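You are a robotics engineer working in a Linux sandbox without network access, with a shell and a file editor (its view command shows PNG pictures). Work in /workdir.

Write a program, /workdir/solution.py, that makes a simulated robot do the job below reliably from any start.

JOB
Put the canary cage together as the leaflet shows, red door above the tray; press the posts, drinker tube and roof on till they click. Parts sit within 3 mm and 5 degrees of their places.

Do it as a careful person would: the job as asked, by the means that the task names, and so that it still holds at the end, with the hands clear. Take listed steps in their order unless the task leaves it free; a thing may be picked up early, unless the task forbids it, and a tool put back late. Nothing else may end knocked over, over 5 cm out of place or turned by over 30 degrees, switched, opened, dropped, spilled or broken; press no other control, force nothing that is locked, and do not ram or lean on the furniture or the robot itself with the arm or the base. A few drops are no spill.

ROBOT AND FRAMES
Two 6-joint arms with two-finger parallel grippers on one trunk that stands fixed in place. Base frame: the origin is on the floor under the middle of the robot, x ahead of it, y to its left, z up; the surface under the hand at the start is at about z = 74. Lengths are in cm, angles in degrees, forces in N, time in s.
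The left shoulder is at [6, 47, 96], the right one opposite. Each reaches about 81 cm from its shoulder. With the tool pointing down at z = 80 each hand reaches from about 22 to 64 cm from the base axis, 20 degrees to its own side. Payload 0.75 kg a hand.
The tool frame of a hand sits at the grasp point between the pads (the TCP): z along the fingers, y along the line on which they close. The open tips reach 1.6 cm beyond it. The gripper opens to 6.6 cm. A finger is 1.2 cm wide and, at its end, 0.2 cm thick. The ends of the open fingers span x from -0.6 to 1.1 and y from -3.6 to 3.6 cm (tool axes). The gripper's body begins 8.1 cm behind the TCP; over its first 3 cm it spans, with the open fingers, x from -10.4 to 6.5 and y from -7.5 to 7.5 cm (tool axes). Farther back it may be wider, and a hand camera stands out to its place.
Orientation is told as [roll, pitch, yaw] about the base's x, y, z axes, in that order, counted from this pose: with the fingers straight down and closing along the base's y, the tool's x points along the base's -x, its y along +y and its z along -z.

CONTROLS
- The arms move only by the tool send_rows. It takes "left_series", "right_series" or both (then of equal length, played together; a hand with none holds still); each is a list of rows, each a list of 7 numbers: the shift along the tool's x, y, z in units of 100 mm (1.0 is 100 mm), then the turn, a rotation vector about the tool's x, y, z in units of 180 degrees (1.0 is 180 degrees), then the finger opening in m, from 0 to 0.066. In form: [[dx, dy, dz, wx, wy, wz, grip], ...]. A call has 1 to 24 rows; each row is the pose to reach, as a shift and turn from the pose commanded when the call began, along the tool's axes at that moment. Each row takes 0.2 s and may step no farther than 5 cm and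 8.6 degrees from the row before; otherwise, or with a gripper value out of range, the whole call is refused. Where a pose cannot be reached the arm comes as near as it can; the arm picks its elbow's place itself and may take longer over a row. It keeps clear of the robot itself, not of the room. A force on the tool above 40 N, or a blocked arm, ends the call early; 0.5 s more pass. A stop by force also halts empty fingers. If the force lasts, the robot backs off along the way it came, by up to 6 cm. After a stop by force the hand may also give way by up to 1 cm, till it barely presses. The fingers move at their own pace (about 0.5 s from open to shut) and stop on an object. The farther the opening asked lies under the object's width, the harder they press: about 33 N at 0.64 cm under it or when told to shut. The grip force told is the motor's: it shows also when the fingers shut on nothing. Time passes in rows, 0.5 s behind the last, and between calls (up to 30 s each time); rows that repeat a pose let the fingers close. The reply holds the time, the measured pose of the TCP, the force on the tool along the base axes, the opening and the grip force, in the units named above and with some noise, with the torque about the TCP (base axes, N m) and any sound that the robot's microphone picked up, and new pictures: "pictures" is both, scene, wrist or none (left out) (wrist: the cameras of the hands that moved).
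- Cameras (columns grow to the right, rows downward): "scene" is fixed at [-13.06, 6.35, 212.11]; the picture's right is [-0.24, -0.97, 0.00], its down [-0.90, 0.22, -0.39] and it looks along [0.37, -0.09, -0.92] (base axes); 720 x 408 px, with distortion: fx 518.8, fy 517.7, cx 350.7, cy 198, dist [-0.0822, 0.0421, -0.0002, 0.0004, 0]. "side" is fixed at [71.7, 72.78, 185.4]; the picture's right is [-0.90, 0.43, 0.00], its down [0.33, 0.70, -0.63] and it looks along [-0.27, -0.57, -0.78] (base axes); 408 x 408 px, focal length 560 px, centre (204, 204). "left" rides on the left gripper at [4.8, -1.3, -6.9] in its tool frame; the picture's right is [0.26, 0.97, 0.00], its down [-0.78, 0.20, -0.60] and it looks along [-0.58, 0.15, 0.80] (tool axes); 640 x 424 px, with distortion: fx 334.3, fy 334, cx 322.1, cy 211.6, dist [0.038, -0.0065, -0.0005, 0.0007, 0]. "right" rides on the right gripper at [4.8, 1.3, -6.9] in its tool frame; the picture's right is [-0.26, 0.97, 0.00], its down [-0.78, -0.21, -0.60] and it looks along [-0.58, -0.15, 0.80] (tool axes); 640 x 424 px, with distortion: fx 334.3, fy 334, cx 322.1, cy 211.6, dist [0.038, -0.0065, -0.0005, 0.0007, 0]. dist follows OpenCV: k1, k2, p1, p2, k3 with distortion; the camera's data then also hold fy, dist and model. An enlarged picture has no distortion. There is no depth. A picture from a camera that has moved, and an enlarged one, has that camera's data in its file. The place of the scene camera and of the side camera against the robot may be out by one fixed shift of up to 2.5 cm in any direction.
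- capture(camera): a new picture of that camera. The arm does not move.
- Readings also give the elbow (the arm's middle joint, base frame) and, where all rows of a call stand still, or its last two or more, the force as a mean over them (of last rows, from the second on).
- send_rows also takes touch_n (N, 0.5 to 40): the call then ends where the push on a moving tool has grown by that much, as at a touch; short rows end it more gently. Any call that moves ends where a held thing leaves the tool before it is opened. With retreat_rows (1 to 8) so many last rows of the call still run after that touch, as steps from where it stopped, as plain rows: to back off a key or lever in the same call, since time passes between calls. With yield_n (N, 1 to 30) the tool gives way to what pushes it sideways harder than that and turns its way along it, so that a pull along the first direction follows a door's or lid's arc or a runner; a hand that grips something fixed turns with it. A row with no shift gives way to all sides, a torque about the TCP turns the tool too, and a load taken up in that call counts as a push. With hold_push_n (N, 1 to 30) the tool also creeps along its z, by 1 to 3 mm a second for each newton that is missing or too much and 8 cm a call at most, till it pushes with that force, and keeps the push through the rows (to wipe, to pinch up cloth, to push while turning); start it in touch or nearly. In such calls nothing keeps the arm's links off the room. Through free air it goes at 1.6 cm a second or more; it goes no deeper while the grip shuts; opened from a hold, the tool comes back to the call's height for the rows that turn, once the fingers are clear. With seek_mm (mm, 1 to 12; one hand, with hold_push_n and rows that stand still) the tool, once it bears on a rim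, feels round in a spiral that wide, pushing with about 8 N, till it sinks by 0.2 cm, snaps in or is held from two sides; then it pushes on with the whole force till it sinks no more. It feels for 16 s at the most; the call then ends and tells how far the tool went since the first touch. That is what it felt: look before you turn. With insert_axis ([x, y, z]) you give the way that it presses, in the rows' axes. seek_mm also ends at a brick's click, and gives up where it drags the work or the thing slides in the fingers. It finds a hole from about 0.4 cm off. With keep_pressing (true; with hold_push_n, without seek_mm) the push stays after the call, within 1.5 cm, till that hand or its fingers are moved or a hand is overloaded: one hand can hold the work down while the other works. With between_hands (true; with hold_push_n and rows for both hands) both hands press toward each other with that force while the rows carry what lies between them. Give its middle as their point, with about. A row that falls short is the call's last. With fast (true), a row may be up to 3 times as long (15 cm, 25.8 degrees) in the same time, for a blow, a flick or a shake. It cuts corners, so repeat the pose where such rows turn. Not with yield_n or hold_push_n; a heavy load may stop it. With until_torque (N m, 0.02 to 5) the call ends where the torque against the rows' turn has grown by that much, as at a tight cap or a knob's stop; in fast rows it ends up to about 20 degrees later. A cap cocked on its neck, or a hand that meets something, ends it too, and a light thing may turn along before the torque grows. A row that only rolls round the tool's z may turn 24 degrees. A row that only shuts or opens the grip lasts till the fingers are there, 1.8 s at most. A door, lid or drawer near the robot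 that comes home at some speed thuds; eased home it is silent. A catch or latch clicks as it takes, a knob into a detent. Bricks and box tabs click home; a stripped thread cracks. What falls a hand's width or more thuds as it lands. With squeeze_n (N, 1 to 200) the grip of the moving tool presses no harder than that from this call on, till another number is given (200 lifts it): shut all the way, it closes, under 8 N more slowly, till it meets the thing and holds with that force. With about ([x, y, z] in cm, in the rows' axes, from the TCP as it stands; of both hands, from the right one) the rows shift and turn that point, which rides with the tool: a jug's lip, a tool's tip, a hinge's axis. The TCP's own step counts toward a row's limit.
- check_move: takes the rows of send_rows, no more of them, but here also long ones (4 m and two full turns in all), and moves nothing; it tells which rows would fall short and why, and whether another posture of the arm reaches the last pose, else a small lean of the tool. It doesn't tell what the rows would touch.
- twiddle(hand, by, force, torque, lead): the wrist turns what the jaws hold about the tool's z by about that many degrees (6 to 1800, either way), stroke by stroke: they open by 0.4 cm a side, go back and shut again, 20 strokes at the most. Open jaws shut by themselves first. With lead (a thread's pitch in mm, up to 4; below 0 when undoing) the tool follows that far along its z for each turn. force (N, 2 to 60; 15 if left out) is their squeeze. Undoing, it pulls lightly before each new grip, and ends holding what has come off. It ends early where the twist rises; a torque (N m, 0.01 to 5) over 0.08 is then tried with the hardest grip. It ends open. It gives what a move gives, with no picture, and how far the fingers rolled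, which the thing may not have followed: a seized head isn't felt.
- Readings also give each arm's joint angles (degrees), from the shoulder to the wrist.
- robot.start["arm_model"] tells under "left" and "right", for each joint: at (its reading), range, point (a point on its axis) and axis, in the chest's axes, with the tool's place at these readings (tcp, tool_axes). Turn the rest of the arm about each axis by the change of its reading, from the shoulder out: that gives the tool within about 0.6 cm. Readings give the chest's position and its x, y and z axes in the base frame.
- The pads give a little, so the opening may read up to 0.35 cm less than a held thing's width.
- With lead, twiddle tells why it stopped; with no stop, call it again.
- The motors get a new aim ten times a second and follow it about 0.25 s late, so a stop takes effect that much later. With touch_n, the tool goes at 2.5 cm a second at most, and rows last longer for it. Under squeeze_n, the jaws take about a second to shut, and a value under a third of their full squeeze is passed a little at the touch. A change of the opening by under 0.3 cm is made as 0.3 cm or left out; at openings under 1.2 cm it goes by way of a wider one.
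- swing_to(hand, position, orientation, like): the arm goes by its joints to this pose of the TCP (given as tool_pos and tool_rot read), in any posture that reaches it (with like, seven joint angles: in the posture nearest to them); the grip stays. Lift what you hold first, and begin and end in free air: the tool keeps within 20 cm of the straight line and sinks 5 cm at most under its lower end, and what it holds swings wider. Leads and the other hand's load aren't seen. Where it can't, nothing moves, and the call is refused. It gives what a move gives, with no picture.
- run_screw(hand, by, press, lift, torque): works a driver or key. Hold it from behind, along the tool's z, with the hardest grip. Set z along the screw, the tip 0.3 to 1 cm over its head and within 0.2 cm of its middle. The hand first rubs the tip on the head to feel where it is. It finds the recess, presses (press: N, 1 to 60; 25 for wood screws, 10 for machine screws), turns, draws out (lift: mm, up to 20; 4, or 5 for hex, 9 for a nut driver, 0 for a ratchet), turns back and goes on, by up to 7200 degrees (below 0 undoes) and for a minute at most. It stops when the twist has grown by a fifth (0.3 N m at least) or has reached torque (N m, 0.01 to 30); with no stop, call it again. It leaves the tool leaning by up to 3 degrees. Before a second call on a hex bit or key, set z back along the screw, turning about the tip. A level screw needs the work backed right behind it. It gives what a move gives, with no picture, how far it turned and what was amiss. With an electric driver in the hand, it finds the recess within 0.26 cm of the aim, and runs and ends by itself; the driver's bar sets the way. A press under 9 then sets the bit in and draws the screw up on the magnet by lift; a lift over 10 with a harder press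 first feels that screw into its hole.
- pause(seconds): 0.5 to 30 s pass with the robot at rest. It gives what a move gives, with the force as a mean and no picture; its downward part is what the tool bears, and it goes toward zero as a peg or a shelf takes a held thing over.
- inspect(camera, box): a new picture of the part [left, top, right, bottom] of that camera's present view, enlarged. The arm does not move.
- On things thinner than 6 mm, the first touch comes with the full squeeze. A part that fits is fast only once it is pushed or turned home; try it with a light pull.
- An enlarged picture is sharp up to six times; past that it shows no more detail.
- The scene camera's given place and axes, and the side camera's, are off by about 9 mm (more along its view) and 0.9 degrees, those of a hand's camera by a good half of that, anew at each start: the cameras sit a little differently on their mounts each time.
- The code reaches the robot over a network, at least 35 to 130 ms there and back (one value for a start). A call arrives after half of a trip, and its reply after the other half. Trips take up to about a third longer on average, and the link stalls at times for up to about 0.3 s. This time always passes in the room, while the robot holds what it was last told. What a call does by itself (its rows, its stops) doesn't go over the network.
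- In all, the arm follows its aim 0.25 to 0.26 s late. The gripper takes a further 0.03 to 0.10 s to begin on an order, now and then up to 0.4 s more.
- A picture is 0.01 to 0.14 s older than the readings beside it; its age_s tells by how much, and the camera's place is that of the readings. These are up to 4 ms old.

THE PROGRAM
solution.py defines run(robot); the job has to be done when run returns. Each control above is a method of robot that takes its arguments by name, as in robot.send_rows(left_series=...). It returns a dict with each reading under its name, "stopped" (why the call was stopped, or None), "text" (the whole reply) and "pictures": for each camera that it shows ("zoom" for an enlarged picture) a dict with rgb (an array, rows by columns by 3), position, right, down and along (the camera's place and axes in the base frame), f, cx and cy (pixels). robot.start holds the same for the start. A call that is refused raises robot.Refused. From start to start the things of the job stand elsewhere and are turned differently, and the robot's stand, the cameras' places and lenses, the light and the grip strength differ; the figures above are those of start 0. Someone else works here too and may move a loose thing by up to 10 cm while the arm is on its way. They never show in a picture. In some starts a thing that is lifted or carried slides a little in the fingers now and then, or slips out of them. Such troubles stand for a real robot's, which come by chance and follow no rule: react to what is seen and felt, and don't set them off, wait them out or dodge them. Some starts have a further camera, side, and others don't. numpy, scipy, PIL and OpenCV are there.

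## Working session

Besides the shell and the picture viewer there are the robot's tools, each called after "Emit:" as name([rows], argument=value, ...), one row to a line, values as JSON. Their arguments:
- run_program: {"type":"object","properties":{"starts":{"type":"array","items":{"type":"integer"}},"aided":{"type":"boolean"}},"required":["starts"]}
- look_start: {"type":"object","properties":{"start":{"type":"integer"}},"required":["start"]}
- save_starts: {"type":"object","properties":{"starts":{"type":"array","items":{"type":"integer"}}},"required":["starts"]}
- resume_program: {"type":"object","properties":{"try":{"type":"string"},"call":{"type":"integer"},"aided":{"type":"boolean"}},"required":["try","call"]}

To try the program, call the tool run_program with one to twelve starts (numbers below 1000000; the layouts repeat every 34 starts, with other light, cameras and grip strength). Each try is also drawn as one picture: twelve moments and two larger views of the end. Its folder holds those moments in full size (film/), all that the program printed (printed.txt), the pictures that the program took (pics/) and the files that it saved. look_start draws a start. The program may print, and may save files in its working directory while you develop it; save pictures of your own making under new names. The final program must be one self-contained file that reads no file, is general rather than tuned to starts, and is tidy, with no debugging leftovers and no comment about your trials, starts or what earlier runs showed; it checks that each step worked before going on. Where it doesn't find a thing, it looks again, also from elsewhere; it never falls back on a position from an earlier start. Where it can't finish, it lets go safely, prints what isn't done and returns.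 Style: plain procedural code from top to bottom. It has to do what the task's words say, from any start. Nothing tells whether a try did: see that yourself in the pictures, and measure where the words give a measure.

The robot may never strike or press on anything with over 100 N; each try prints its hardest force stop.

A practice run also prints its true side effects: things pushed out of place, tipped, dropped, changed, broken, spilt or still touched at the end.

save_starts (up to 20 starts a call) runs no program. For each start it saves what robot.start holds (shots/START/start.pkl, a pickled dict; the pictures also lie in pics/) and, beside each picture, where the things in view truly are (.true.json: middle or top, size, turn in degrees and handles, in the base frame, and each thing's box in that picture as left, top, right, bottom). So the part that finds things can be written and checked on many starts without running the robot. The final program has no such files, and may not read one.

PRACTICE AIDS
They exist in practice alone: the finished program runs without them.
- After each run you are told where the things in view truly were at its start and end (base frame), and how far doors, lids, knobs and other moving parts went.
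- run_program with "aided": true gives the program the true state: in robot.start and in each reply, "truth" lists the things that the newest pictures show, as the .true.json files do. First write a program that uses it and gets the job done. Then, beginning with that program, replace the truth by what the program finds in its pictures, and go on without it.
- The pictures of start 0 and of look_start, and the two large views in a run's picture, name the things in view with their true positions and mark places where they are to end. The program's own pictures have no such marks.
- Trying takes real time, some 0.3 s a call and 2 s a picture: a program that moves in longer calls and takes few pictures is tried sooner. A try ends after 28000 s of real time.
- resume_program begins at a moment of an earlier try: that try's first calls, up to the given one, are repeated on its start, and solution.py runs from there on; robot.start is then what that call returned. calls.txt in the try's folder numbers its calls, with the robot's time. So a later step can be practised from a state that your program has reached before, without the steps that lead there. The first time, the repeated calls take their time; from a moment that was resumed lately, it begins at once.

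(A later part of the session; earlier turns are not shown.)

```bash
cd /workdir/dev; cat src/l_seat.py src/m_run.py
```

```text
# ---------------------------------------------------------------- seating a part
# A job names a part, its hand, and its seat on a host (the base, or the foot); a step is a pose against that seat.

# The points of a part that have to meet their place, how much each axis of the seat matters, and how closely (cm).
FITS = {"grille": ([(x, y, 0) for x in (-8.9, 8.9) for y in (-5.1, 5.1)], (1, 1, 0.5), 0.13),
        "tray": ([(-8.3, 7.4, 0.7), (8.3, 7.4, 0.7)], (0.8, 0.3, 1), 0.1), "post": ([(0, 0, -1.7)], (1, 1, 0.4), 0.06),
        "clip panel": ([(-9.5, 0, 0), (9.5, 0, 0)], (1, 1, 0.3), 0.1), "door panel": ([(-9.5, 0, 0), (9.5, 0, 0)], (1, 1, 0.3), 0.1),
        "end panel": ([(-5.5, 0, 0), (5.5, 0, 0)], (1, 1, 0.3), 0.1), "perch": ([(0, -5.6, 0), (0, 5.6, 0)], (0.6, 1, 0.4), 0.1),
        "cuttlebone": ([(0, 0, -3.5)], (0.6, 1, 0.4), 0.1), "foot": ([(0, 2.1, 1.6), (0, 3.8, 3)], (1, 1, 0.6), 0.08),
        "feeder": ([(-1.6, 1.7, 3), (1.6, 1.7, 3)], (1, 1, 0.5), 0.09), "tube": ([(0, 0, 0)], (1, 1, 0.4), 0.06),
        "roof": ([(x, y, 0) for x in (-10, 10) for y in (-6, 6)], (1, 1, 0.4), 0.08)}


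def seat_of(job):
    return pose_of(job.host) @ job.seat


def tool_for(job, step):
    return seat_of(job) @ step @ job.twin @ inv(things[job.name]["pose"])


def step_of(job):
    return inv(seat_of(job)) @ pose_of(job.name) @ inv(job.twin)


def lead(job, step, pace=1.0, free=False):
    """Takes the part to a step. Gives how far from it the part's tips stay, along the seat's axes."""
    if not slide(job.hand, tool_for(job, step), pace, free=free):
        raise Trouble(f"the {job.kind} was stopped")
    tips = FITS[job.kind][0]
    miss = (apply(step_of(job), tips) - apply(step, tips)).mean(0)
    log("  lead", step[:3, 3], "miss", miss, "force", arms[job.hand]["force"], "width", arms[job.hand]["width"], true_error(job.name))
    return miss


def see_held(job):
    """Sees how the held part lies against its host."""
    tips, weights, tolerance = FITS[job.kind]
    spots = apply(pose_of(job.name) @ inv(job.twin), tips)
    radius = norm(spots - spots.mean(0), axis=1).max() * 0.7 + 5
    axes = np.diag(weights) @ seat_of(job)[:3, :3].T
    seen = measure([job.name, job.host, "base"], job.host, spots, radius, tolerance, [OTHER[job.hand]], axes, 5)
    for name in (job.name, "base"):
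        if seen[name].count(False) > 1 and True not in seen[name]:
            raise Astray(name)


def line_up(job, step):
    """Brings the held part closely to a step."""
    tips, weights, tolerance = FITS[job.kind]
    see_held(job)
    lead(job, step, free=True)
    settle(job.hand, tool_for(job, step), 1.2 * tolerance, apply(things[job.name]["pose"] @ inv(job.twin), tips),
           np.diag(weights) @ seat_of(job)[:3, :3].T)


def clicked():
    return "snap" in state.heard or "click" in state.heard


def press_home(job):
    """Presses the part straight down, harder each time, till it clicks; what slides in the fingers is followed up."""
    for _ in range(2):
        aside = np.zeros(3)
        for force in (14, 21, 27, 33):
            path = line_to(job.hand, tool_for(job, shift(*aside)), 0.4)
            give = give_for(job.hand, np.array([0, 0, -force]), seat_of(job)[:3, 3])
            done = follow(job.hand, path + path[-1:] * 2, False, give, 2)
            log("  press", force, step_of(job)[:3, 3], "force", arms[job.hand]["force"], state.heard)
            aside[:2] = np.clip(aside[:2] - 0.6 * apply(step_of(job), FITS[job.kind][0]).mean(0)[:2], -0.3, 0.3)
            if clicked() and (job.kind != "roof" or force > 30) or not done:
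                break
        follow(job.hand, [joints_now(job.hand)] * 2, False)
        if clicked():
            return
        loosen(job.name, 0.4, 3)
        see_held(job)
    raise Trouble(f"the {job.kind} does not click")


def enter(job, above, inside):
    """Lines the part up over an opening and lowers it in; where it meets the rim, it goes up and looks again."""
    for _ in range(4):
        line_up(job, above)
        if lead(job, inside, 0.3)[2] < 0.45:
            return
        lead(job, shift(z=0.5) @ above)
        loosen(job.name, 0.15, 1.5)
        loosen("base", (0.15, 0.15, 0), (0, 0, 0.6))
    raise Trouble(f"the {job.kind} does not go in")


def lay_grille(job):
    """The grille goes down tilted, one corner first and into the base's corner; the walls then guide its edges."""
    enter(job, job.way[1], job.way[2])
    loosen("base", (0.3, 0.3, 0), (0, 0, 1))
    lead(job, shift(*step_of(job)[:2, 3], -0.1), 0.4)


def start_tray(job):
    lead(job, shift(0, -13.6, 0.9), free=True)
    line_up(job, shift(0, -13.1, 0.17))
    lead(job, shift(0, -11, 0.15), 0.4)
    lead(job, shift(0, -8.2, -0.15), 0.6)


def push(name, ways):
    """Pushes a part with shut fingers along the best of some ways, and draws the hand back."""
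    _, hand, way = best_push(name, ways)
    if hand is None:
        raise Trouble(f"the {name} can't be pushed home")
    way = inv(pose_of("base")) @ way
    reserve(hand, pose_of("base") @ way)
    arms[hand]["grip"] = 0.0
    go_to(hand, pose_of("base") @ way[0])
    sight(take_picture(hand), "base")
    slide(hand, pose_of("base") @ way[1], 1.0)
    measure(["base"], hand, [(pose_of("base") @ way[2])[:3, 3]], 12, 0.12, (), pose_of("base")[:3, 1:3].T, 2)
    settle(hand, pose_of("base") @ way[1], 0.15, tries=2)
    slide(hand, pose_of("base") @ way[2], 0.5, free=False)
    log("pushed", name, (inv(pose_of("base")) @ pose_of(hand) - way[2])[:3, 3], arms[hand]["force"])
    for back in ((0, -1.2, 0.4), (0, -2.5, 5)):
        slide(hand, pose_of("base") @ shift(*back) @ way[2], 1.0, free=False)
    arms[hand]["needs"] = []
    loosen("base", (0.3, 0.4, 0), (0, 0, 1.5))


def push_tray():
    """Pushes the tray in by its knob, till the base gives way a little."""
    push("tray", tray_pushes(pose_of("base"), SEATS["tray"][0][1, 3] - things["tray"]["pose"][1, 3]))
    put_thing("tray", "base", SEATS["tray"][0] @ shift(y=-0.1), spread((0.08, 0.25, 0.05), 0.3))


def right_cuttlebone():
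    """The cuttlebone is let go leaning; a push on its top, as far as the wires, stands it upright."""
    push("cuttlebone", pushes(pose_of("base"), [(0, 1.8, 21), (0, 3, 14.9), (0, 5, 14.9)]))


def set_post(job):
    enter(job, shift(z=2.1), shift(z=0.8))
    press_home(job)


def slide_panel(job):
    """Slides a panel down between its posts; where it binds, it is eased up and sent down again."""
    enter(job, shift(z=15.6), shift(z=12.8))
    for depth in (0.2, 0.5, 0.8):
        high = lead(job, shift(z=-depth), 1.0)[2] - depth
        if high < 0.25:
            return
        lead(job, shift(z=high + 1))
    raise Trouble(f"the {job.kind} does not slide down")


def lower_into_cage(job):
    line_up(job, job.way[0])
    for step in job.way[1:-2]:
        lead(job, step, 1.0, free=True)
    line_up(job, job.way[-2])
    lead(job, job.way[-1], 0.4)


def centre(hand, name, seat):
    """Moves a held part that hangs in a window sideways, to the window's middle."""
    axis = (pose_of("base") @ seat)[:3, 0]
    loosen(name, 0.12, 0.5)
    measure([name, "base"], "base", [centre_of(name)], 7, 0.05, [OTHER[hand]], axis[None], 3)
    for _ in range(4):
        off = (centre_of(name) - (pose_of("base") @ seat)[:3, 3]) @ axis
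        log("  centre", name, "%.2f" % off, true_error(name))
        if abs(off) < 0.06:
            return
        slide(hand, shift(*-off * axis) @ pose_of(hand), 0.3, free=False)


def hang(job):
    line_up(job, job.way[0])
    lead(job, job.way[1], 0.4)
    lead(job, shift(z=0.05), 0.3)
    centre(job.hand, job.name, job.seat)


def press_tube(job):
    """The press shifts the foot in its window, so the tube then brings it back to the middle."""
    enter(job, shift(z=1.2), shift(z=0.3))
    press_home(job)
    put_thing("foot", job.hand, inv(pose_of(job.hand)) @ pose_of("foot"), spread(0.2, 2))
    try:
        slide(job.hand, shift(z=0.3) @ pose_of(job.hand), 0.3, free=False)
        centre(job.hand, "foot", SEATS["foot"][0])
    finally:
        put_thing("foot", "base", SEATS["foot"][0], spread(0.2, 2))


def press_roof(job):
    enter(job, shift(z=1.5), shift(z=0.4))
    press_home(job)


SEATING = {"grille": lay_grille, "tray": start_tray, "post": set_post, "clip panel": slide_panel, "door panel": slide_panel,
           "end panel": slide_panel, "perch": lower_into_cage, "cuttlebone": lower_into_cage, "foot": hang, "feeder": hang,
           "tube": press_tube, "roof": press_roof}


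def is_seated(job):
    """Looks whether a part that has been let go sits in its place; if it seems not to, takes a closer look."""
    corners = SHAPES[job.kind]["corners"]
    for tolerance in (0.16, 0.08):
        spots = apply(pose_of(job.name), [corners.min(0), corners.max(0)])
        seen = measure([job.name, job.host, "base"], job.host, spots, size_of(job.name) + 1, tolerance, HANDS)[job.name]
        off = norm(apply(step_of(job), corners) - corners, axis=1).max()
        log("seated?", job.name, seen, "off %.2f" % off, untwist(step_of(job)) * [1, 1, 1, 57, 57, 57], true_error(job.name))
        if True in seen and off < 0.6:
            return True
        loosen(job.name, 0.4, 3, shift(*middle_of(SHAPES[job.kind])))
    return False


def withdraw(job):
    """Takes the held part back from where it is to the start of its way."""
    for step in job.way[::-1]:
        if norm(step[:3, 3]) > norm(step_of(job)[:3, 3]) + 0.3:
            slide(job.hand, tool_for(job, step), 1.0, free=False)


def fit(name, seat):
    """Fetches a part, seats it and lets go of it. A click shows that it is home, or else a look."""
    kind = kind_of(name)
    host = "foot" if kind == "tube" else "base"
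    routes = routes_to(kind, seat)
    begun = [np.less(gap(pose_of(host) @ route[-1], pose_of(name)), (4, 20)).all() for route in routes]
    hand, route = fetch(name, routes[begun] if any(begun) else routes, host)
    twin = inv(seat @ WAYS[kind][0][-1]) @ route[-1]
    job = SimpleNamespace(name=name, kind=kind, hand=hand, host=host, seat=seat, twin=twin, way=inv(seat) @ route @ inv(twin))
    checkpoint("held " + name)
    reserve(hand, [tool_for(job, step) for step in job.way])
    if any(begun):
        withdraw(job)
    go_to(hand, tool_for(job, job.way[0]))
    loosen("base", (0.05, 0.05, 0), (0, 0, 0.2))
    sight(take_picture(hand), "base")
    state.heard = ""
    try:
        SEATING[kind](job)
    except Trouble:
        if not has_lost(hand):
            withdraw(job)
        raise
    loosen("base", (0.15, 0.15, 0), (0, 0, 0.6))
    put_thing(name, host, route[-1] if kind == "tray" else seat @ twin, spread(0.25, 2, shift(*middle_of(SHAPES[kind]))))
    let_go(hand, name)
    if kind == "tray":
        push_tray()
    if kind == "cuttlebone":
        right_cuttlebone()
    if kind not in ("post", "tube", "roof") and not is_seated(job):
        raise Trouble(f"the {kind} is not in its place")
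    state.seated[name] = seat @ twin
    if kind == "post" or "panel" in kind:
        things["base"]["shape"] = SHAPES["base"] = combine(SHAPES["base"], SHAPES[kind], seat @ twin)
        forget(name)


# ---------------------------------------------------------------- the job

def get_ready():
    for hand in HANDS:
        take_aim(hand)
        run_path(hand, [raised(joints_now(hand), 15), rest_angles(hand)])
    missing = survey()
    for hand in HANDS:
        calibrate(hand)
        park(hand)
    for name in missing:
        find(name)
    state.site = site_for_cage()
    state.keep_free = apply(state.site, FLOOR_PLAN)


def stand_for_tray():
    site = site_for_tray()
    log("tray site", site[:3, 3], yaw_of(site), "cage site", state.site[:3, 3], yaw_of(state.site))
    needed = apply(site, np.vstack([FLOOR_PLAN, TRAY_LANE]))
    state.keep_free = np.vstack([needed, apply(state.site, FLOOR_PLAN)])
    make_room(needed, 3)
    move_base(site)


def close_tray():
    for _ in range(3):
        loosen("tray", (0, 0.6, 0), 0)
        knob = apply(pose_of("tray"), [(0, -6.4, 1)])
        measure(["tray", "base"], "base", knob, 11, 0.07, HANDS, pose_of("base")[:3, 1:2].T)
        out = SEATS["tray"][0][1, 3] - things["tray"]["pose"][1, 3]
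        log("tray out", out, true_error("tray"))
        if out < 0.17:
            return
        push_tray()
    raise Trouble("the tray is not home")


def bring_over(name, hand):
    """Puts a part down on an arm's own side, with its front towards that arm."""
    spots = bare_spots(name)
    spots = spots[np.argsort(norm(spots - (30, 0.65 * SHOULDER[hand][1], TABLE), axis=1))[:5]]
    poses = [shift(*spot) @ turn("z", np.degrees(np.arctan2(*(spot - SHOULDER[hand])[1::-1])) - 90) for spot in spots]
    hand, route = fetch(name, np.array([[lift_of(name, pose), pose] for pose in poses]), None)
    put_down(hand, name, route[-1])


def stand_for_cage():
    """Moves the base to its site. While it is still low, each arm gets a feeder within its reach."""
    site = site_for_cage()
    state.keep_free = np.vstack([apply(pose, FLOOR_PLAN) for pose in (site, pose_of("base"))])
    make_room(apply(site, FLOOR_PLAN), 7)
    move_base(site)
    state.keep_free = apply(pose_of("base"), FLOOR_PLAN)
    for hand in HANDS:
        name = min(("feeder 1", "feeder 2"), key=lambda name: norm(centre_of(name) - SHOULDER[hand]))
        if norm(centre_of(name) - SHOULDER[hand]) > 55:
            bring_over(name, hand)
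    close_tray()


def fit_next(kind):
    """Fits one more part of a kind: the farthest free seat comes first, with the part that suits it best."""
    names = [name for name in things if kind_of(name) == kind and name not in state.seated]
    taken = [pose[:3, 3] for name, pose in state.seated.items() if kind_of(name) == kind]
    seats = [seat for seat in SEATS[kind] if all(norm(seat[:3, 3] - place) > 3 for place in taken)]
    names = [name for name in names if holder_of(name)] or names
    seat = max(seats, key=lambda seat: (pose_of("base") @ seat)[0, 3] + 0.2 * norm((pose_of("base") @ seat)[:3, 3] - centre_of(names[0])))
    if len(names) > 1:
        routes = pose_of("base") @ routes_to(kind, seat)
        names.sort(key=lambda name: (plan_for(name, routes, 9.0 if kind == "end panel" else np.inf)["cost"], norm(centre_of(name) - routes[0, -1, :3, 3])))
    fit(names[0], seat)


def check_table():
    """Looks from above whether the loose things still are where they were, and seeks those that are not."""
    astray = []
    for y in (-35, 20):
        pic = take_picture("scene", (42, y, TABLE), 32)
        names = [name for name in loose(things) if name not in RACKED and (centre_of(name)[1] < -8) == (y < 0)]
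        astray += [name for name in names if sight(pic, name, 0.3) is False]
    for name in astray:
        if sight(take_picture("scene", centre_of(name), size_of(name) + 2), name, 0.3) is False:
            forget(name)
    for name, thing in things.items():
        if thing["shape"] is None and thing["parent"] is None and "camera" not in name:
            find(name)


def recover(trouble):
    """After a mishap: gives up what has fallen for lost, doubts what did not show, and frees the empty hands."""
    for hand, arm in arms.items():
        arm["needs"] = []
        if has_lost(hand):
            name, arm["holds"] = arm["holds"], None
            put_thing(name, None, pose_of(name), spread(3, 20))
            forget(name)
    for hand, arm in arms.items():
        if arm["holds"] is None:
            if clearance(hand, joints_now(hand), room_for(hand)) < 1:
                slide(hand, shift(z=2) @ pose_of(hand) @ shift(z=-3), free=False)
            park(hand)
    if isinstance(trouble, Astray):
        loosen(trouble.args[0], 0.5, 50 / size_of(trouble.args[0]))


def finish():
    close_tray()
    for hand in HANDS:
        park(hand, 60)


STEPS = ["ready", "tray site", "grille", "tray", "cage site", *["post"] * 4, "clip panel", "door panel", "end panel", "end panel",
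         "perch", "perch", "cuttlebone", "foot", "feeder", "feeder", "tube", "roof", "finish"]
CHORES = {"ready": get_ready, "tray site": stand_for_tray, "cage site": stand_for_cage, "finish": finish}


def do_step(step):
    """Does a step of the job, and tries it again after a mishap."""
    trouble = None
    for _ in range(5):
        try:
            if trouble:
                print(f"{step}: {trouble}; trying again")
                recover(trouble)
            if step not in ("ready", "finish"):
                check_table()
            return CHORES[step]() if step in CHORES else fit_next(step)
        except (Trouble, state.robot.Refused) as error:
            trouble = error
            checkpoint("trouble")
    raise trouble


def give_up():
    """Puts down what the hands hold, and draws them back."""
    for hand in HANDS:
        try:
            if arms[hand]["holds"] and not has_lost(hand):
                fetch(arms[hand]["holds"], None)
            park(hand, 60)
        except Trouble as trouble:
            print(f"The {hand} hand stays where it is: {trouble}")


def run(robot):
    begin(robot)
    for done, step in enumerate(STEPS):
        try:
            do_step(step)
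        except (Trouble, robot.Refused) as trouble:
            give_up()
            print(f"Stopped: {trouble}. Not done: {', '.join(STEPS[done:])}")
            return
    print("The cage is put together.")
```

```bash
cd /workdir/dev; cat dv.py; cat dry.py; cat dfrom.py; cat sub.py; cat sv.py
```

```text
"""dev helpers on top of the source parts"""
import sys,glob,pickle,json,time,os
sys.path.insert(0,'/workdir/dev')
import numpy as np
DEV=dict(n=0,truth=None,show=True,shots=[])
def log(*a): print(('%6.1f'%DEV.get('t',0)),*a)
def show(pic,name,shape,pose,others,share):
    if not DEV['show']: return
    DEV['n']+=1;os.makedirs('ov',exist_ok=True)
    im=overlay(pic,[(shape,pose)],others);cv2.putText(im,'%s %.2f t%.0f'%(name,share,DEV.get('t',0)),(3,im.shape[0]-6),0,.5,(0,0,255),1)
    cv2.imwrite('ov/%03d.jpg'%DEV['n'],im)
for _f in sorted(glob.glob('/workdir/dev/src/[a-z]_*.py')):
    exec(compile(open(_f).read(),_f,'exec'),globals())
np.set_printoptions(precision=2,suppress=True,linewidth=170)
_note=note
def note(reply):
    DEV['t']=reply.get('t',DEV.get('t',0))
    if reply.get('truth'): DEV['truth']=reply['truth']
    DEV['reply']=reply
    return _note(reply)
def overlay(pic,bodies,others=(),sc=1.0,crop=None,gain=1):
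    im=np.clip(pic['rgb'][:,:,::-1]*gain,0,255).astype('u1').copy()
    if sc!=1: im=cv2.resize(im,None,fx=sc,fy=sc,interpolation=cv2.INTER_CUBIC)
    for k,(shape,pose) in enumerate(bodies):
        m=edge_marks(pic,shape,pose,list(others)+[b for j,b in enumerate(bodies) if j!=k],most=1500)
        if not len(m['own']): continue
        px=(project(pic,apply(pose,m['point']))+.5)*sc
        for (u,v),s,c in zip(px,m['same'],m['own']):
            cv2.circle(im,(int(u),int(v)),0 if sc<1.5 else 1,(255,0,255) if s.all() else (0,255,255) if c not in(YELLOW,WHITE,WOOD) else (255,0,0),-1)
    if crop is not None: im=im[int(crop[1]*sc):int(crop[3]*sc),int(crop[0]*sc):int(crop[2]*sc)]
    return im
def sheet(ims,cols,name='/workdir/dev/o.png',labels=None):
    H=max(i.shape[0] for i in ims);W=max(i.shape[1] for i in ims)
    ims=[cv2.copyMakeBorder(i,0,H-i.shape[0],0,W-i.shape[1],0) for i in ims]
    for k,i in enumerate(ims): cv2.putText(i,str(labels[k] if labels else k),(3,14),0,0.5,(0,0,255),1)
    while len(ims)%cols: ims.append(np.zeros_like(ims[0]))
    cv2.imwrite(name,np.vstack([np.hstack(ims[r:r+cols]) for r in range(0,len(ims),cols)]))
def truth_pose(t,z=None):
    return shift(t['centre'][0],t['centre'][1],t['foot_top_z'][0] if z is None else z)@turn('z',t['yaw'])
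def record(camera,focus,radius,tag):
    "a picture kept with the camera's believed pose"
    pic=take_picture(camera,focus,radius);shot=next(iter(DEV['reply']['pictures'].values()))
    DEV['shots'].append(dict(tag=tag,shot=shot,eye=pose_of(camera+' camera'),truth=DEV['truth'],tools={h:pose_of(h) for h in HANDS},widths={h:arms[h]['width'] for h in HANDS}))
    return pic
def fit_dims(build,dims,free,views,pose,spans=(6,4,3,3),cov=None,sig=0.3,eye=(0.06,0.15)):
    """views: [pic, pose of the thing's parent in the camera, extra dims]; fits dims and one pose, and a small error for each view"""
    dims=dict(dims);d0=dict(dims);prior=pose.copy();cov=spread(.5,3) if cov is None else cov;n=len(free)
    loc=[np.eye(4) for v in views]
    for span in spans:
        cache={}
        def get(extra):
            k=tuple(sorted(extra.items()))
            if k not in cache:
                sh=build({**dims,**extra});D=[]
                for f in free:
                    a=build({**dims,**extra,f:dims[f]+0.002})
                    key=lambda s:np.c_[s['point'],s['na']*3,s['nb']*3]
                    key2=lambda s:np.c_[s['point'],s['nb']*3,s['na']*3]
                    tr=cKDTree(np.vstack([key(a),key2(a)]));dd,ii=tr.query(key(sh));ii%=len(a['point'])
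                    d=(a['point'][ii]-sh['point']);d-=sh['along']*np.sum(d*sh['along'],1)[:,None];d[norm(d,axis=1)>0.02]=0
                    D.append(d/0.002)
                cache[k]=sh,D
            return cache[k]
        N=n+6+6*len(views);rows=[];shares=[]
        for i,(pic,par,ex) in enumerate(views):
            sh,D=get(ex);P=par@pose@loc[i]
            m=edge_marks(pic,sh,P,ex.get('others',()) if 0 else pic.get('others',()),most=1000)
            if len(m['own'])<10: shares.append(0);continue
            px,J=slopes(pic,P,m);where,suit=edge_finds(pic,m,px,span)
            A=np.zeros((len(J),N));A[:,n:n+6]=J;A[:,n+6+6*i:n+12+6*i]=J
            for k,d in enumerate(D): A[:,k]=np.sum(J[:,:3]*d[m['index']],1)
            rows.append((A,where,suit,mark_weights(pic,P,m)*8));shares.append((suit*np.exp(-.5*(where/1.5)**2)).max(1).mean())
        A,where,suit,w=(np.concatenate(r) for r in zip(*rows))
        from scipy.linalg import block_diag
        W=block_diag(np.eye(n)/sig**2,inv(cov),*[inv(spread(*eye))]*len(views))
        off=np.r_[[dims[k]-d0[k] for k in free],untwist(inv(prior)@pose),np.concatenate([untwist(l) for l in loc])];x=np.zeros(N)
        for width in np.geomspace(span/2,max(1,span/4),6):
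            miss=where-(A@x)[:,None];vote=suit*np.exp(-.5*(miss/width)**2);vote/=vote.sum(1,keepdims=True)+.15
            H=(A.T*w*vote.sum(1))@A+W;x+=np.linalg.solve(H,A.T@(w*(vote*miss).sum(1))-W@(off+x))
        for k,s in zip(free,x): dims[k]+=s
        pose=pose@twist(x[n:n+6]);loc=[l@twist(x[n+6+6*i:n+12+6*i]) for i,l in enumerate(loc)]
    print(' '.join(f'{k}={dims[k]:.3f}({s:.3f})' for k,s in zip(free,np.sqrt(np.diag(inv(H))))),'shares',np.round(shares,2))
    return dims,pose,[v[1]@pose@l for v,l in zip(views,loc)]
NAMES={'cage base':'base','dirt tray':'tray','floor grille':'grille','seed feeder':'feeder','drinker foot':'foot','corner post':'post'}
def errors(truth,only=None):
    "belief against truth: bbox centres and yaw"
    out=[]
    for t in truth:
        k=NAMES.get(t['name'],t['name']);c=[n for n in things if kind_of(n)==k]
        if only and k not in only: continue
        if not c: out.append(k+' MISSING');continue
        e={n:apply(pose_of(n),(0,0,2.3) if n=='base' else middle_of(SHAPES[kind_of(n)]))-t['centre'] for n in c};n=min(e,key=lambda n:norm(e[n]))
        out.append('%s %.1f,%.1f,%.1f/%.0f'%(n[:4],*e[n],wrap(yaw_of(pose_of(n))-t['yaw'],{'post':90,'grille':180,'cuttlebone':180,'perch':180,'end panel':180}.get(k,360))))
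    return ' '.join(out)
def dump(f='state.pkl'):
    th={n:{**t,'shape':bool(t['shape'])} for n,t in things.items()}
    pickle.dump(dict(things=th,arms=arms,state={k:v for k,v in vars(state).items() if k!='robot'},truth=DEV['truth']),open(f,'wb'))
def restore(f,robot=None):
    D=pickle.load(open(f,'rb'));things.clear();arms.clear();arms.update(D['arms']);vars(state).update(D['state']);state.robot=robot;DEV['truth']=D['truth']
    SHAPES['base']=base_shape()
    if 'seated' not in D['state']:
        state.seated={n:t['pose'] for n,t in D['things'].items() if t['parent']=='base'}
        for n,p in state.seated.items():
            k=kind_of(n)
            if k=='post' or 'panel' in k: state.seated[n]=min([s@w for s in SEATS[k] for w in twins_of(k)],key=lambda q:sum(gap(p,q)));D['things'][n]['shape']=False
    for n,p in state.seated.items():
        if kind_of(n)=='post' or 'panel' in n: SHAPES['base']=combine(SHAPES['base'],SHAPES[kind_of(n)],p)
    things.update({n:{**t,'shape':SHAPES[kind_of(n)] if t['shape'] else None} for n,t in D['things'].items()})
_take_picture=take_picture
def take_picture(camera,focus=None,radius=None):
    pic=_take_picture(camera,focus,radius)
    if DEV['show']:
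        os.makedirs('st',exist_ok=True);shot=dict(next(iter(DEV['reply']['pictures'].values())))
        shot['rgb']=cv2.imencode('.jpg',shot['rgb'],[cv2.IMWRITE_JPEG_QUALITY,97,cv2.IMWRITE_JPEG_SAMPLING_FACTOR,cv2.IMWRITE_JPEG_SAMPLING_FACTOR_444])[1]
        state.shot=shot,camera;dump('st/%07.1f.pkl'%DEV['t']);del state.shot
    return pic
def replay(run,t):
    "state and picture nearest to time t"
    F=glob.glob(f'/workdir/runs/{run}*/st/*.pkl');restore(min(F,key=lambda f:abs(float(os.path.basename(f)[:-4])-t)))
    shot,camera=state.shot;DEV['show']=False
    return {**prepare({**shot,'rgb':cv2.imdecode(shot['rgb'],1)}),'camera':camera+' camera'}
def checkpoint(tag):
    os.makedirs('cp',exist_ok=True);r={'t':DEV['t']};state.key=np.r_[r['t'],np.degrees(0),arms['left']['read'],arms['right']['read']]
    dump('cp/%07.1f_%s.pkl'%(r['t'],tag.replace(' ','')));log('== checkpoint',tag,'cpu %.0f'%time.process_time())
def resume(robot):
    t=robot.start['t'];F=[f for f in glob.glob('/workdir/runs/*/cp/*.pkl') if abs(float(os.path.basename(f).split('_')[0])-t)<1.5]
    def d(f):
        k=pickle.load(open(f,'rb'))['state']['key'];return abs(k[0]-t)+sum(np.abs(k[2+6*i:8+6*i]-solve_joints(h,read_tool(robot.start,h))).max() for i,h in enumerate(HANDS))
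    f=min(F,key=d);restore(f,robot);log('resumed',f,d(f));note(robot.start)
def dev_run(robot,until=99):
    import traceback
    sys.stdout=open('out.txt','w',buffering=1)
    if robot.start['t']>0.01: resume(robot)
    else: begin(robot);state.done=0
    try:
        while state.done<min(until,len(STEPS)):
            log('STEP',state.done,STEPS[state.done]);do_step(STEPS[state.done]);state.done+=1;checkpoint('s%d'%state.done)
            if DEV['truth']: log('errors',errors(DEV['truth']))
    except Exception:
        traceback.print_exc(file=sys.stdout);dump('fail.pkl')
def true_error(name):
    "belief minus truth of a part's middle against the base, in the base's axes"
    tr=DEV['reply'].get('truth') or DEV['truth'] or []
    b=[t for t in tr if t['name']=='cage base'];c=[t for t in tr if NAMES.get(t['name'],t['name']).replace('drinker ','').replace('cage ','')==kind_of(name)]
    if not b or not c: return ''
    B=pose_of('base');mine=centre_of(name)-apply(B,(0,0,2.3));t=min(c,key=lambda t:norm(mine-np.subtract(t['centre'],b[0]['centre'])));e=mine-np.subtract(t['centre'],b[0]['centre'])
    return 'ERR '+str(e@B[:3,:3])+' tilt %d'%t['tilt']
"kinematic dry run of the whole job with a perfect robot and no pictures"
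import dv,traceback
from dv import *
class Fake:
    class Refused(Exception): pass
    def __init__(s): s.t=0;s.q={h:arms[h]['read'].copy() for h in HANDS};s.w={h:6.6 for h in HANDS};s.next=0
    def reply(s):
        r={'t':s.t,'stopped':None,'text':'heard: snap'}
        for h in HANDS:
            p=tool_at(h,s.q[h])@DOWN;sg=np.where([1,0,0,1,0,1],-1 if h=='left' else 1,1)
            r.update({h+'_tool_pos':p[:3,3],h+'_tool_rot':Rotation.from_matrix(p[:3,:3]).as_euler('xyz',degrees=True),h+'_joint angles':np.insert(s.q[h]*sg,2,0),h+'_gripper_width':s.w[h],h+'_ft_force':[0,0,0]})
        return r
    def swing_to(s,**k): return s.reply()
def follow(hand,path,free=True,press=None,hold=0,**o):
    r=state.robot;r.q[hand]=path[-1]-arms[hand]['offset'];arms[hand]['flex']*=0;r.t+=.2*len(path)+.8;r.w[hand]=arms[hand]['span'] if arms[hand]['holds'] else arms[hand]['grip'];note(r.reply());return True
def set_grip(hand,width,rows=3,**o):
    r=state.robot;r.w[hand]=sys._getframe(1).f_locals['width'] if width==0 else width;arms[hand]['grip']=width;r.t+=1.5;note(r.reply())
def measure(names,*a,**k): return {n:[True] for n in names}
dv.check_table=lambda:None;dv.follow=follow;dv.set_grip=set_grip;dv.measure=measure;dv.sight=lambda *a,**k:True;dv.take_picture=lambda *a,**k:None;dv.checkpoint=lambda t:None
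def distance_to(name,points): return plan_of(name).query(points[:,:2])[0].min()
def truth_of(s):
    tr=[]
    for cam in('scene','side','left','right'):
        f=f'/workdir/shots/{s}/pics/000_{cam}.true.json'
        if os.path.exists(f):
            t2=json.load(open(f));t2=t2 if isinstance(t2,list) else t2['things']
            tr+=[t for t in t2 if not any(t['name']==u['name'] and norm(np.subtract(t['centre'],u['centre']))<.5 for u in tr)]
    return tr
def load(s):
    F=sorted(glob.glob(f'/workdir/runs/02[6-9]_start{s}/cp/*_s1.pkl')+glob.glob(f'/workdir/runs/0[3-9]?_start{s}/cp/*_s1.pkl'))
    if F:
        restore(F[-1]);state.robot=Fake();note(state.robot.reply())
        top=(state.table>0).astype('u1');cells=np.vstack([np.argwhere(top),*(cells_of(apply(pose_of(n),things[n]['shape']['corners'])) for n in loose(things))])
        state.table=cv2.distanceTransform(cv2.fillConvexPoly(top,cv2.convexHull(cells[:,::-1].astype('i4')),1),cv2.DIST_L2,5)*CELL
        return
    st=pickle.load(open(f'/workdir/shots/{s}/start.pkl','rb'));begin(SimpleNamespace(start=st));pic={**prepare(st['pictures']['scene']),'camera':'scene camera'}
    seen={n:search([pic],n) for n in('roof','tube')};map_table([pic]);TB=state.table,state.clutter
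    restore(glob.glob('/workdir/runs/017_start0/cp/*')[0]);tr=truth_of(s);by=lambda n:[t for t in tr if t['name']==n];cov=spread(.1,.5)
    rng=np.random.default_rng(s)
    for h in HANDS: arms[h]['offset']=rng.normal(size=6)*[1,.5,.5,2,2,2]
    def put(n,t): put_thing(n,None,shift(*t['centre'])@turn('z',t['yaw'])@shift(*-middle_of(SHAPES[kind_of(n)])),cov)
    for n,k in(('base','cage base'),('tray','dirt tray'),('grille','floor grille'),('cuttlebone','cuttlebone'),('foot','drinker foot')): put(n,by(k)[0])
    for i,t in enumerate(by('seed feeder')): put(f'feeder {i+1}',t)
    d=by('door panel')[0];put_thing('panel rack',None,shift(*d['centre'][:2],74)@turn('z',d['yaw'])@shift(0,-.7,0),cov)
    p=by('perch');put_thing('perch rack',None,shift(*np.mean([t['centre'][:2] for t in p],0),74)@turn('z',p[0]['yaw']),cov)
    p=by('corner post');a,b=np.array(p[0]['centre']),np.array(p[1]['centre']);u=(b-a)/norm(b-a)
    put_thing('post rack',None,shift(*(a+7.5*u)[:2],74)@turn('z',np.degrees(np.arctan2(u[1],u[0]))-90),cov)
    for r in RACKED:
        for n,pl in RACKED[r].items(): put_thing(n,r,pl,cov)
    F=glob.glob(f'/workdir/runs/*_start{s}/cp/*_s1.pkl');known={}
    if F: D=pickle.load(open(F[0],'rb'));known={n:D['things'][n]['pose'] for n in('roof','tube')}
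    for n,lo,hi in(('roof',(50,-45),(58,-30)),('tube',(by('floor grille')[0]['centre'][0]-4,-15),(by('floor grille')[0]['centre'][0]+4,12))):
        if n in known: put_thing(n,None,known[n],cov);continue
        best=[];cand=[P for P in seen[n] if P[0,3]<66 and abs(P[1,3])<65][:2]
        for k in range(150):
            things[n]['pose']=P=cand[k] if k<len(cand) else shift(*rng.uniform(lo,hi),74)@turn('z',rng.uniform(0,360) if n=='tube' else rng.normal(-90,8))@rests_of(n)[0]
            pts=apply(P,SHAPES[n]['cloud']);dd=min(distance_to(o,pts) for o in loose(things) if o!=n);best.append((min(dd,3.5)+9*(k<len(cand) and dd>1),-len(best),P))
            if dd>3.5 or best[-1][0]>9: break
        things[n]['pose']=max(best)[2]
    top=(TB[0]>0).astype('u1');cells=np.vstack([np.argwhere(top),*(cells_of(apply(pose_of(n),things[n]['shape']['corners'])) for n in loose(things))])
    state.table=cv2.distanceTransform(cv2.fillConvexPoly(top,cv2.convexHull(cells[:,::-1].astype('i4')),1),cv2.DIST_L2,5)*CELL;state.clutter=np.zeros((0,3))
    state.robot=Fake();note(state.robot.reply());state.site=site_for_cage();state.keep_free=apply(state.site,FLOOR_PLAN);state.done=1
if __name__=='__main__':
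    out=sys.stdout;os.makedirs('dry',exist_ok=True)
    for s in map(int,sys.argv[1].split(',')):
        sys.stdout=open(f'dry/{s}.txt','w',buffering=1);t0=time.process_time();load(s);fails=[]
        for k in range(1,len(STEPS)):
            log('STEP',k,STEPS[k],'cpu %.0f'%(time.process_time()-t0));dump(f'dry/{s}_{k}.pkl')
            try: do_step(STEPS[k])
            except Exception as e: dump(f'dry/{s}_f.pkl');traceback.print_exc(file=sys.stdout);fails.append(f'{k} {STEPS[k]}: {e}');break
        txt=open(f'dry/{s}.txt').read()
        print(s,'cpu %.0f t %.0f'%(time.process_time()-t0,state.robot.t),'grips',txt.count(' grip '),fails,file=out,flush=True)
"dfrom.py layout step [last]: dry run from a saved dry state"
from dry import *
s,k0=sys.argv[1],int(sys.argv[2]);restore(f'dry/{s}_{k0}.pkl');state.robot=Fake();dv.log=lambda *a:print(*a) if 'plan' in a[0] else 0
for k in range(k0,int(sys.argv[3])+1 if len(sys.argv)>3 else len(STEPS)): print('STEP',k);do_step(STEPS[k])
def path(f):
    if f.startswith('/'): return f
    return '/workdir/dev/'+f if f[1]!='_' else '/workdir/dev/src/'+f.replace('.py','')+'.py'
def sub(f,a,b):
    f=path(f);s=open(f).read(); assert a in s,(f,a[:60]); open(f,'w').write(s.replace(a,b,1))
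def redef(f,name,new):
    "replaces a top-level function"
    import re
    f=path(f);s=open(f).read();m=re.search(r'^def '+name+r'\(.*?(?=\n\n\n|\Z)',s,re.S|re.M);assert m,name
    s=s[:m.start()]+new.strip('\n')+s[m.end():];open(f,'w').write(s.rstrip('\n')+'\n')
"sv.py [runs regex]: the survey offline, from stored scene pictures"
import dv,re
from dv import *
class Scene:
    def __init__(s,first,zooms): s.first,s.zooms=first,sorted(zooms,key=lambda z:z['f'])
    def capture(s,camera): return {'pictures':{'scene':s.first}}
    def inspect(s,camera,box):
        L=lens_of(s.first);K=np.array([[L['f'][0],0,L['c'][0]],[0,L['f'][1],L['c'][1]],[0,0,1]])
        c=cv2.undistortPoints(np.array([[[(box[0]+box[2])/2,(box[1]+box[3])/2]]]),K,L['dist'])[0,0]
        f=L['f'][0]*720/(box[2]-box[0]);out={'f':f,'cx':360-c[0]*f,'cy':204-c[1]*f}
        u,v=np.meshgrid(np.arange(720),np.arange(408));rays=np.stack([(u+.5-out['cx'])/f,(v+.5-out['cy'])/f,u*0+1],-1);im=None
        for z in [s.first]+s.zooms:
            l=lens_of(z);px=project(l,rays).astype('f4');ok=(px>0).all(2)&(px<l['size']-1).all(2)
            if im is not None and not ok.any(): continue
            src=z['rgb'] if z['f']<1.3*f else cv2.GaussianBlur(z['rgb'],(0,0),.35*z['f']/f)
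            w=cv2.remap(src,px[...,0],px[...,1],cv2.INTER_CUBIC)
            if im is None: im=w
            else: im[ok]=w[ok]
            if abs(z['f']/f-1)<.05 and ok.mean()>.93: break
        return {'pictures':{'zoom':{**out,'rgb':im}}}
def load(d):
    if os.path.exists(d+'/survey.pkl'):
        restore(d+'/survey.pkl');S=[{**s,'rgb':cv2.imdecode(s['rgb'],1)} for s in state.shots];state.robot=Scene(S[0],S[1:]);tr=DEV['truth']
    else:
        F=sorted(glob.glob(d+'/pics/*.png'));k=[i for i,f in enumerate(F) if f.endswith('_scene.png')][1];S=[]
        eye=json.load(open(F[k][:-3]+'json'))
        calls=[l.split() for l in open(d+'/calls.txt')]
        for f in F[k:]:
            j=json.load(open(f[:-3]+'json'))
            if norm(np.subtract(j['position'],eye['position']))>1: break
            S.append({**j,'rgb':cv2.imread(f)[:,:,::-1].copy()})
        restore(sorted(glob.glob(d+'/st/*.pkl'))[0]);tr=DEV['truth']
        for n in list(things):
            if 'camera' not in n: del things[n]
        things['scene camera']['pose']=told_pose(S[0]);put_thing('scene camera',None,told_pose(S[0]),spread(1.2,1))
        state.robot=Scene(S[0],S[1:])
    DEV['show']=False;DEV['truth']=tr;dv.park=lambda *a:None
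    return tr
def runs(pat='.'): return [d for d in sorted(glob.glob('/workdir/runs/0[2-9]*')) if d.split('/')[-1]>='026' and re.search(pat,d) and (os.path.exists(d+'/survey.pkl') or glob.glob(d+'/st/0001*.pkl'))]
if __name__=='__main__':
    lines=[];dv.log=lambda *a:lines.append(a)
    for d in runs(sys.argv[1] if len(sys.argv)>1 else '.'):
        lines.clear();t0=time.process_time();tr=load(d);missing=survey();s=int(d.split('start')[1])
        shares=' '.join('%s%s'%(a[2][:2]+a[2][-2:],a[3]) for a in lines if a[0]=='spot' and (len(a[3])!=1 or a[3][0]<.55))
        bad=[]
        for t in tr:
            k=NAMES.get(t['name'],t['name']);c=[n for n in things if kind_of(n)==k]
            if c:
                n=min(c,key=lambda n:norm(centre_of(n)-t['centre']));e=norm(centre_of(n)-t['centre']);a=abs(wrap(yaw_of(pose_of(n))-t['yaw'],{'post':90,'grille':180,'cuttlebone':180,'perch':180,'end panel':180,'base':180}.get(k,360)))
                if e>3.5 or a>12: bad.append('%s %.0f/%.0f'%(n,e,a))
        print(d.split('/')[-1],'L%d'%(s%34),'eye',pose_of('scene camera')[:3,3].round(),'missing',missing,'BAD' if bad else '',bad or '',shares,'tube',pose_of('tube')[:2,3].round() if 'tube' in things else '','roof',pose_of('roof')[:2,3].round() if 'roof' in things else '','%.0fs'%(time.process_time()-t0),flush=True)
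        dump('sv/%s.pkl'%d.split('/')[-1])
```

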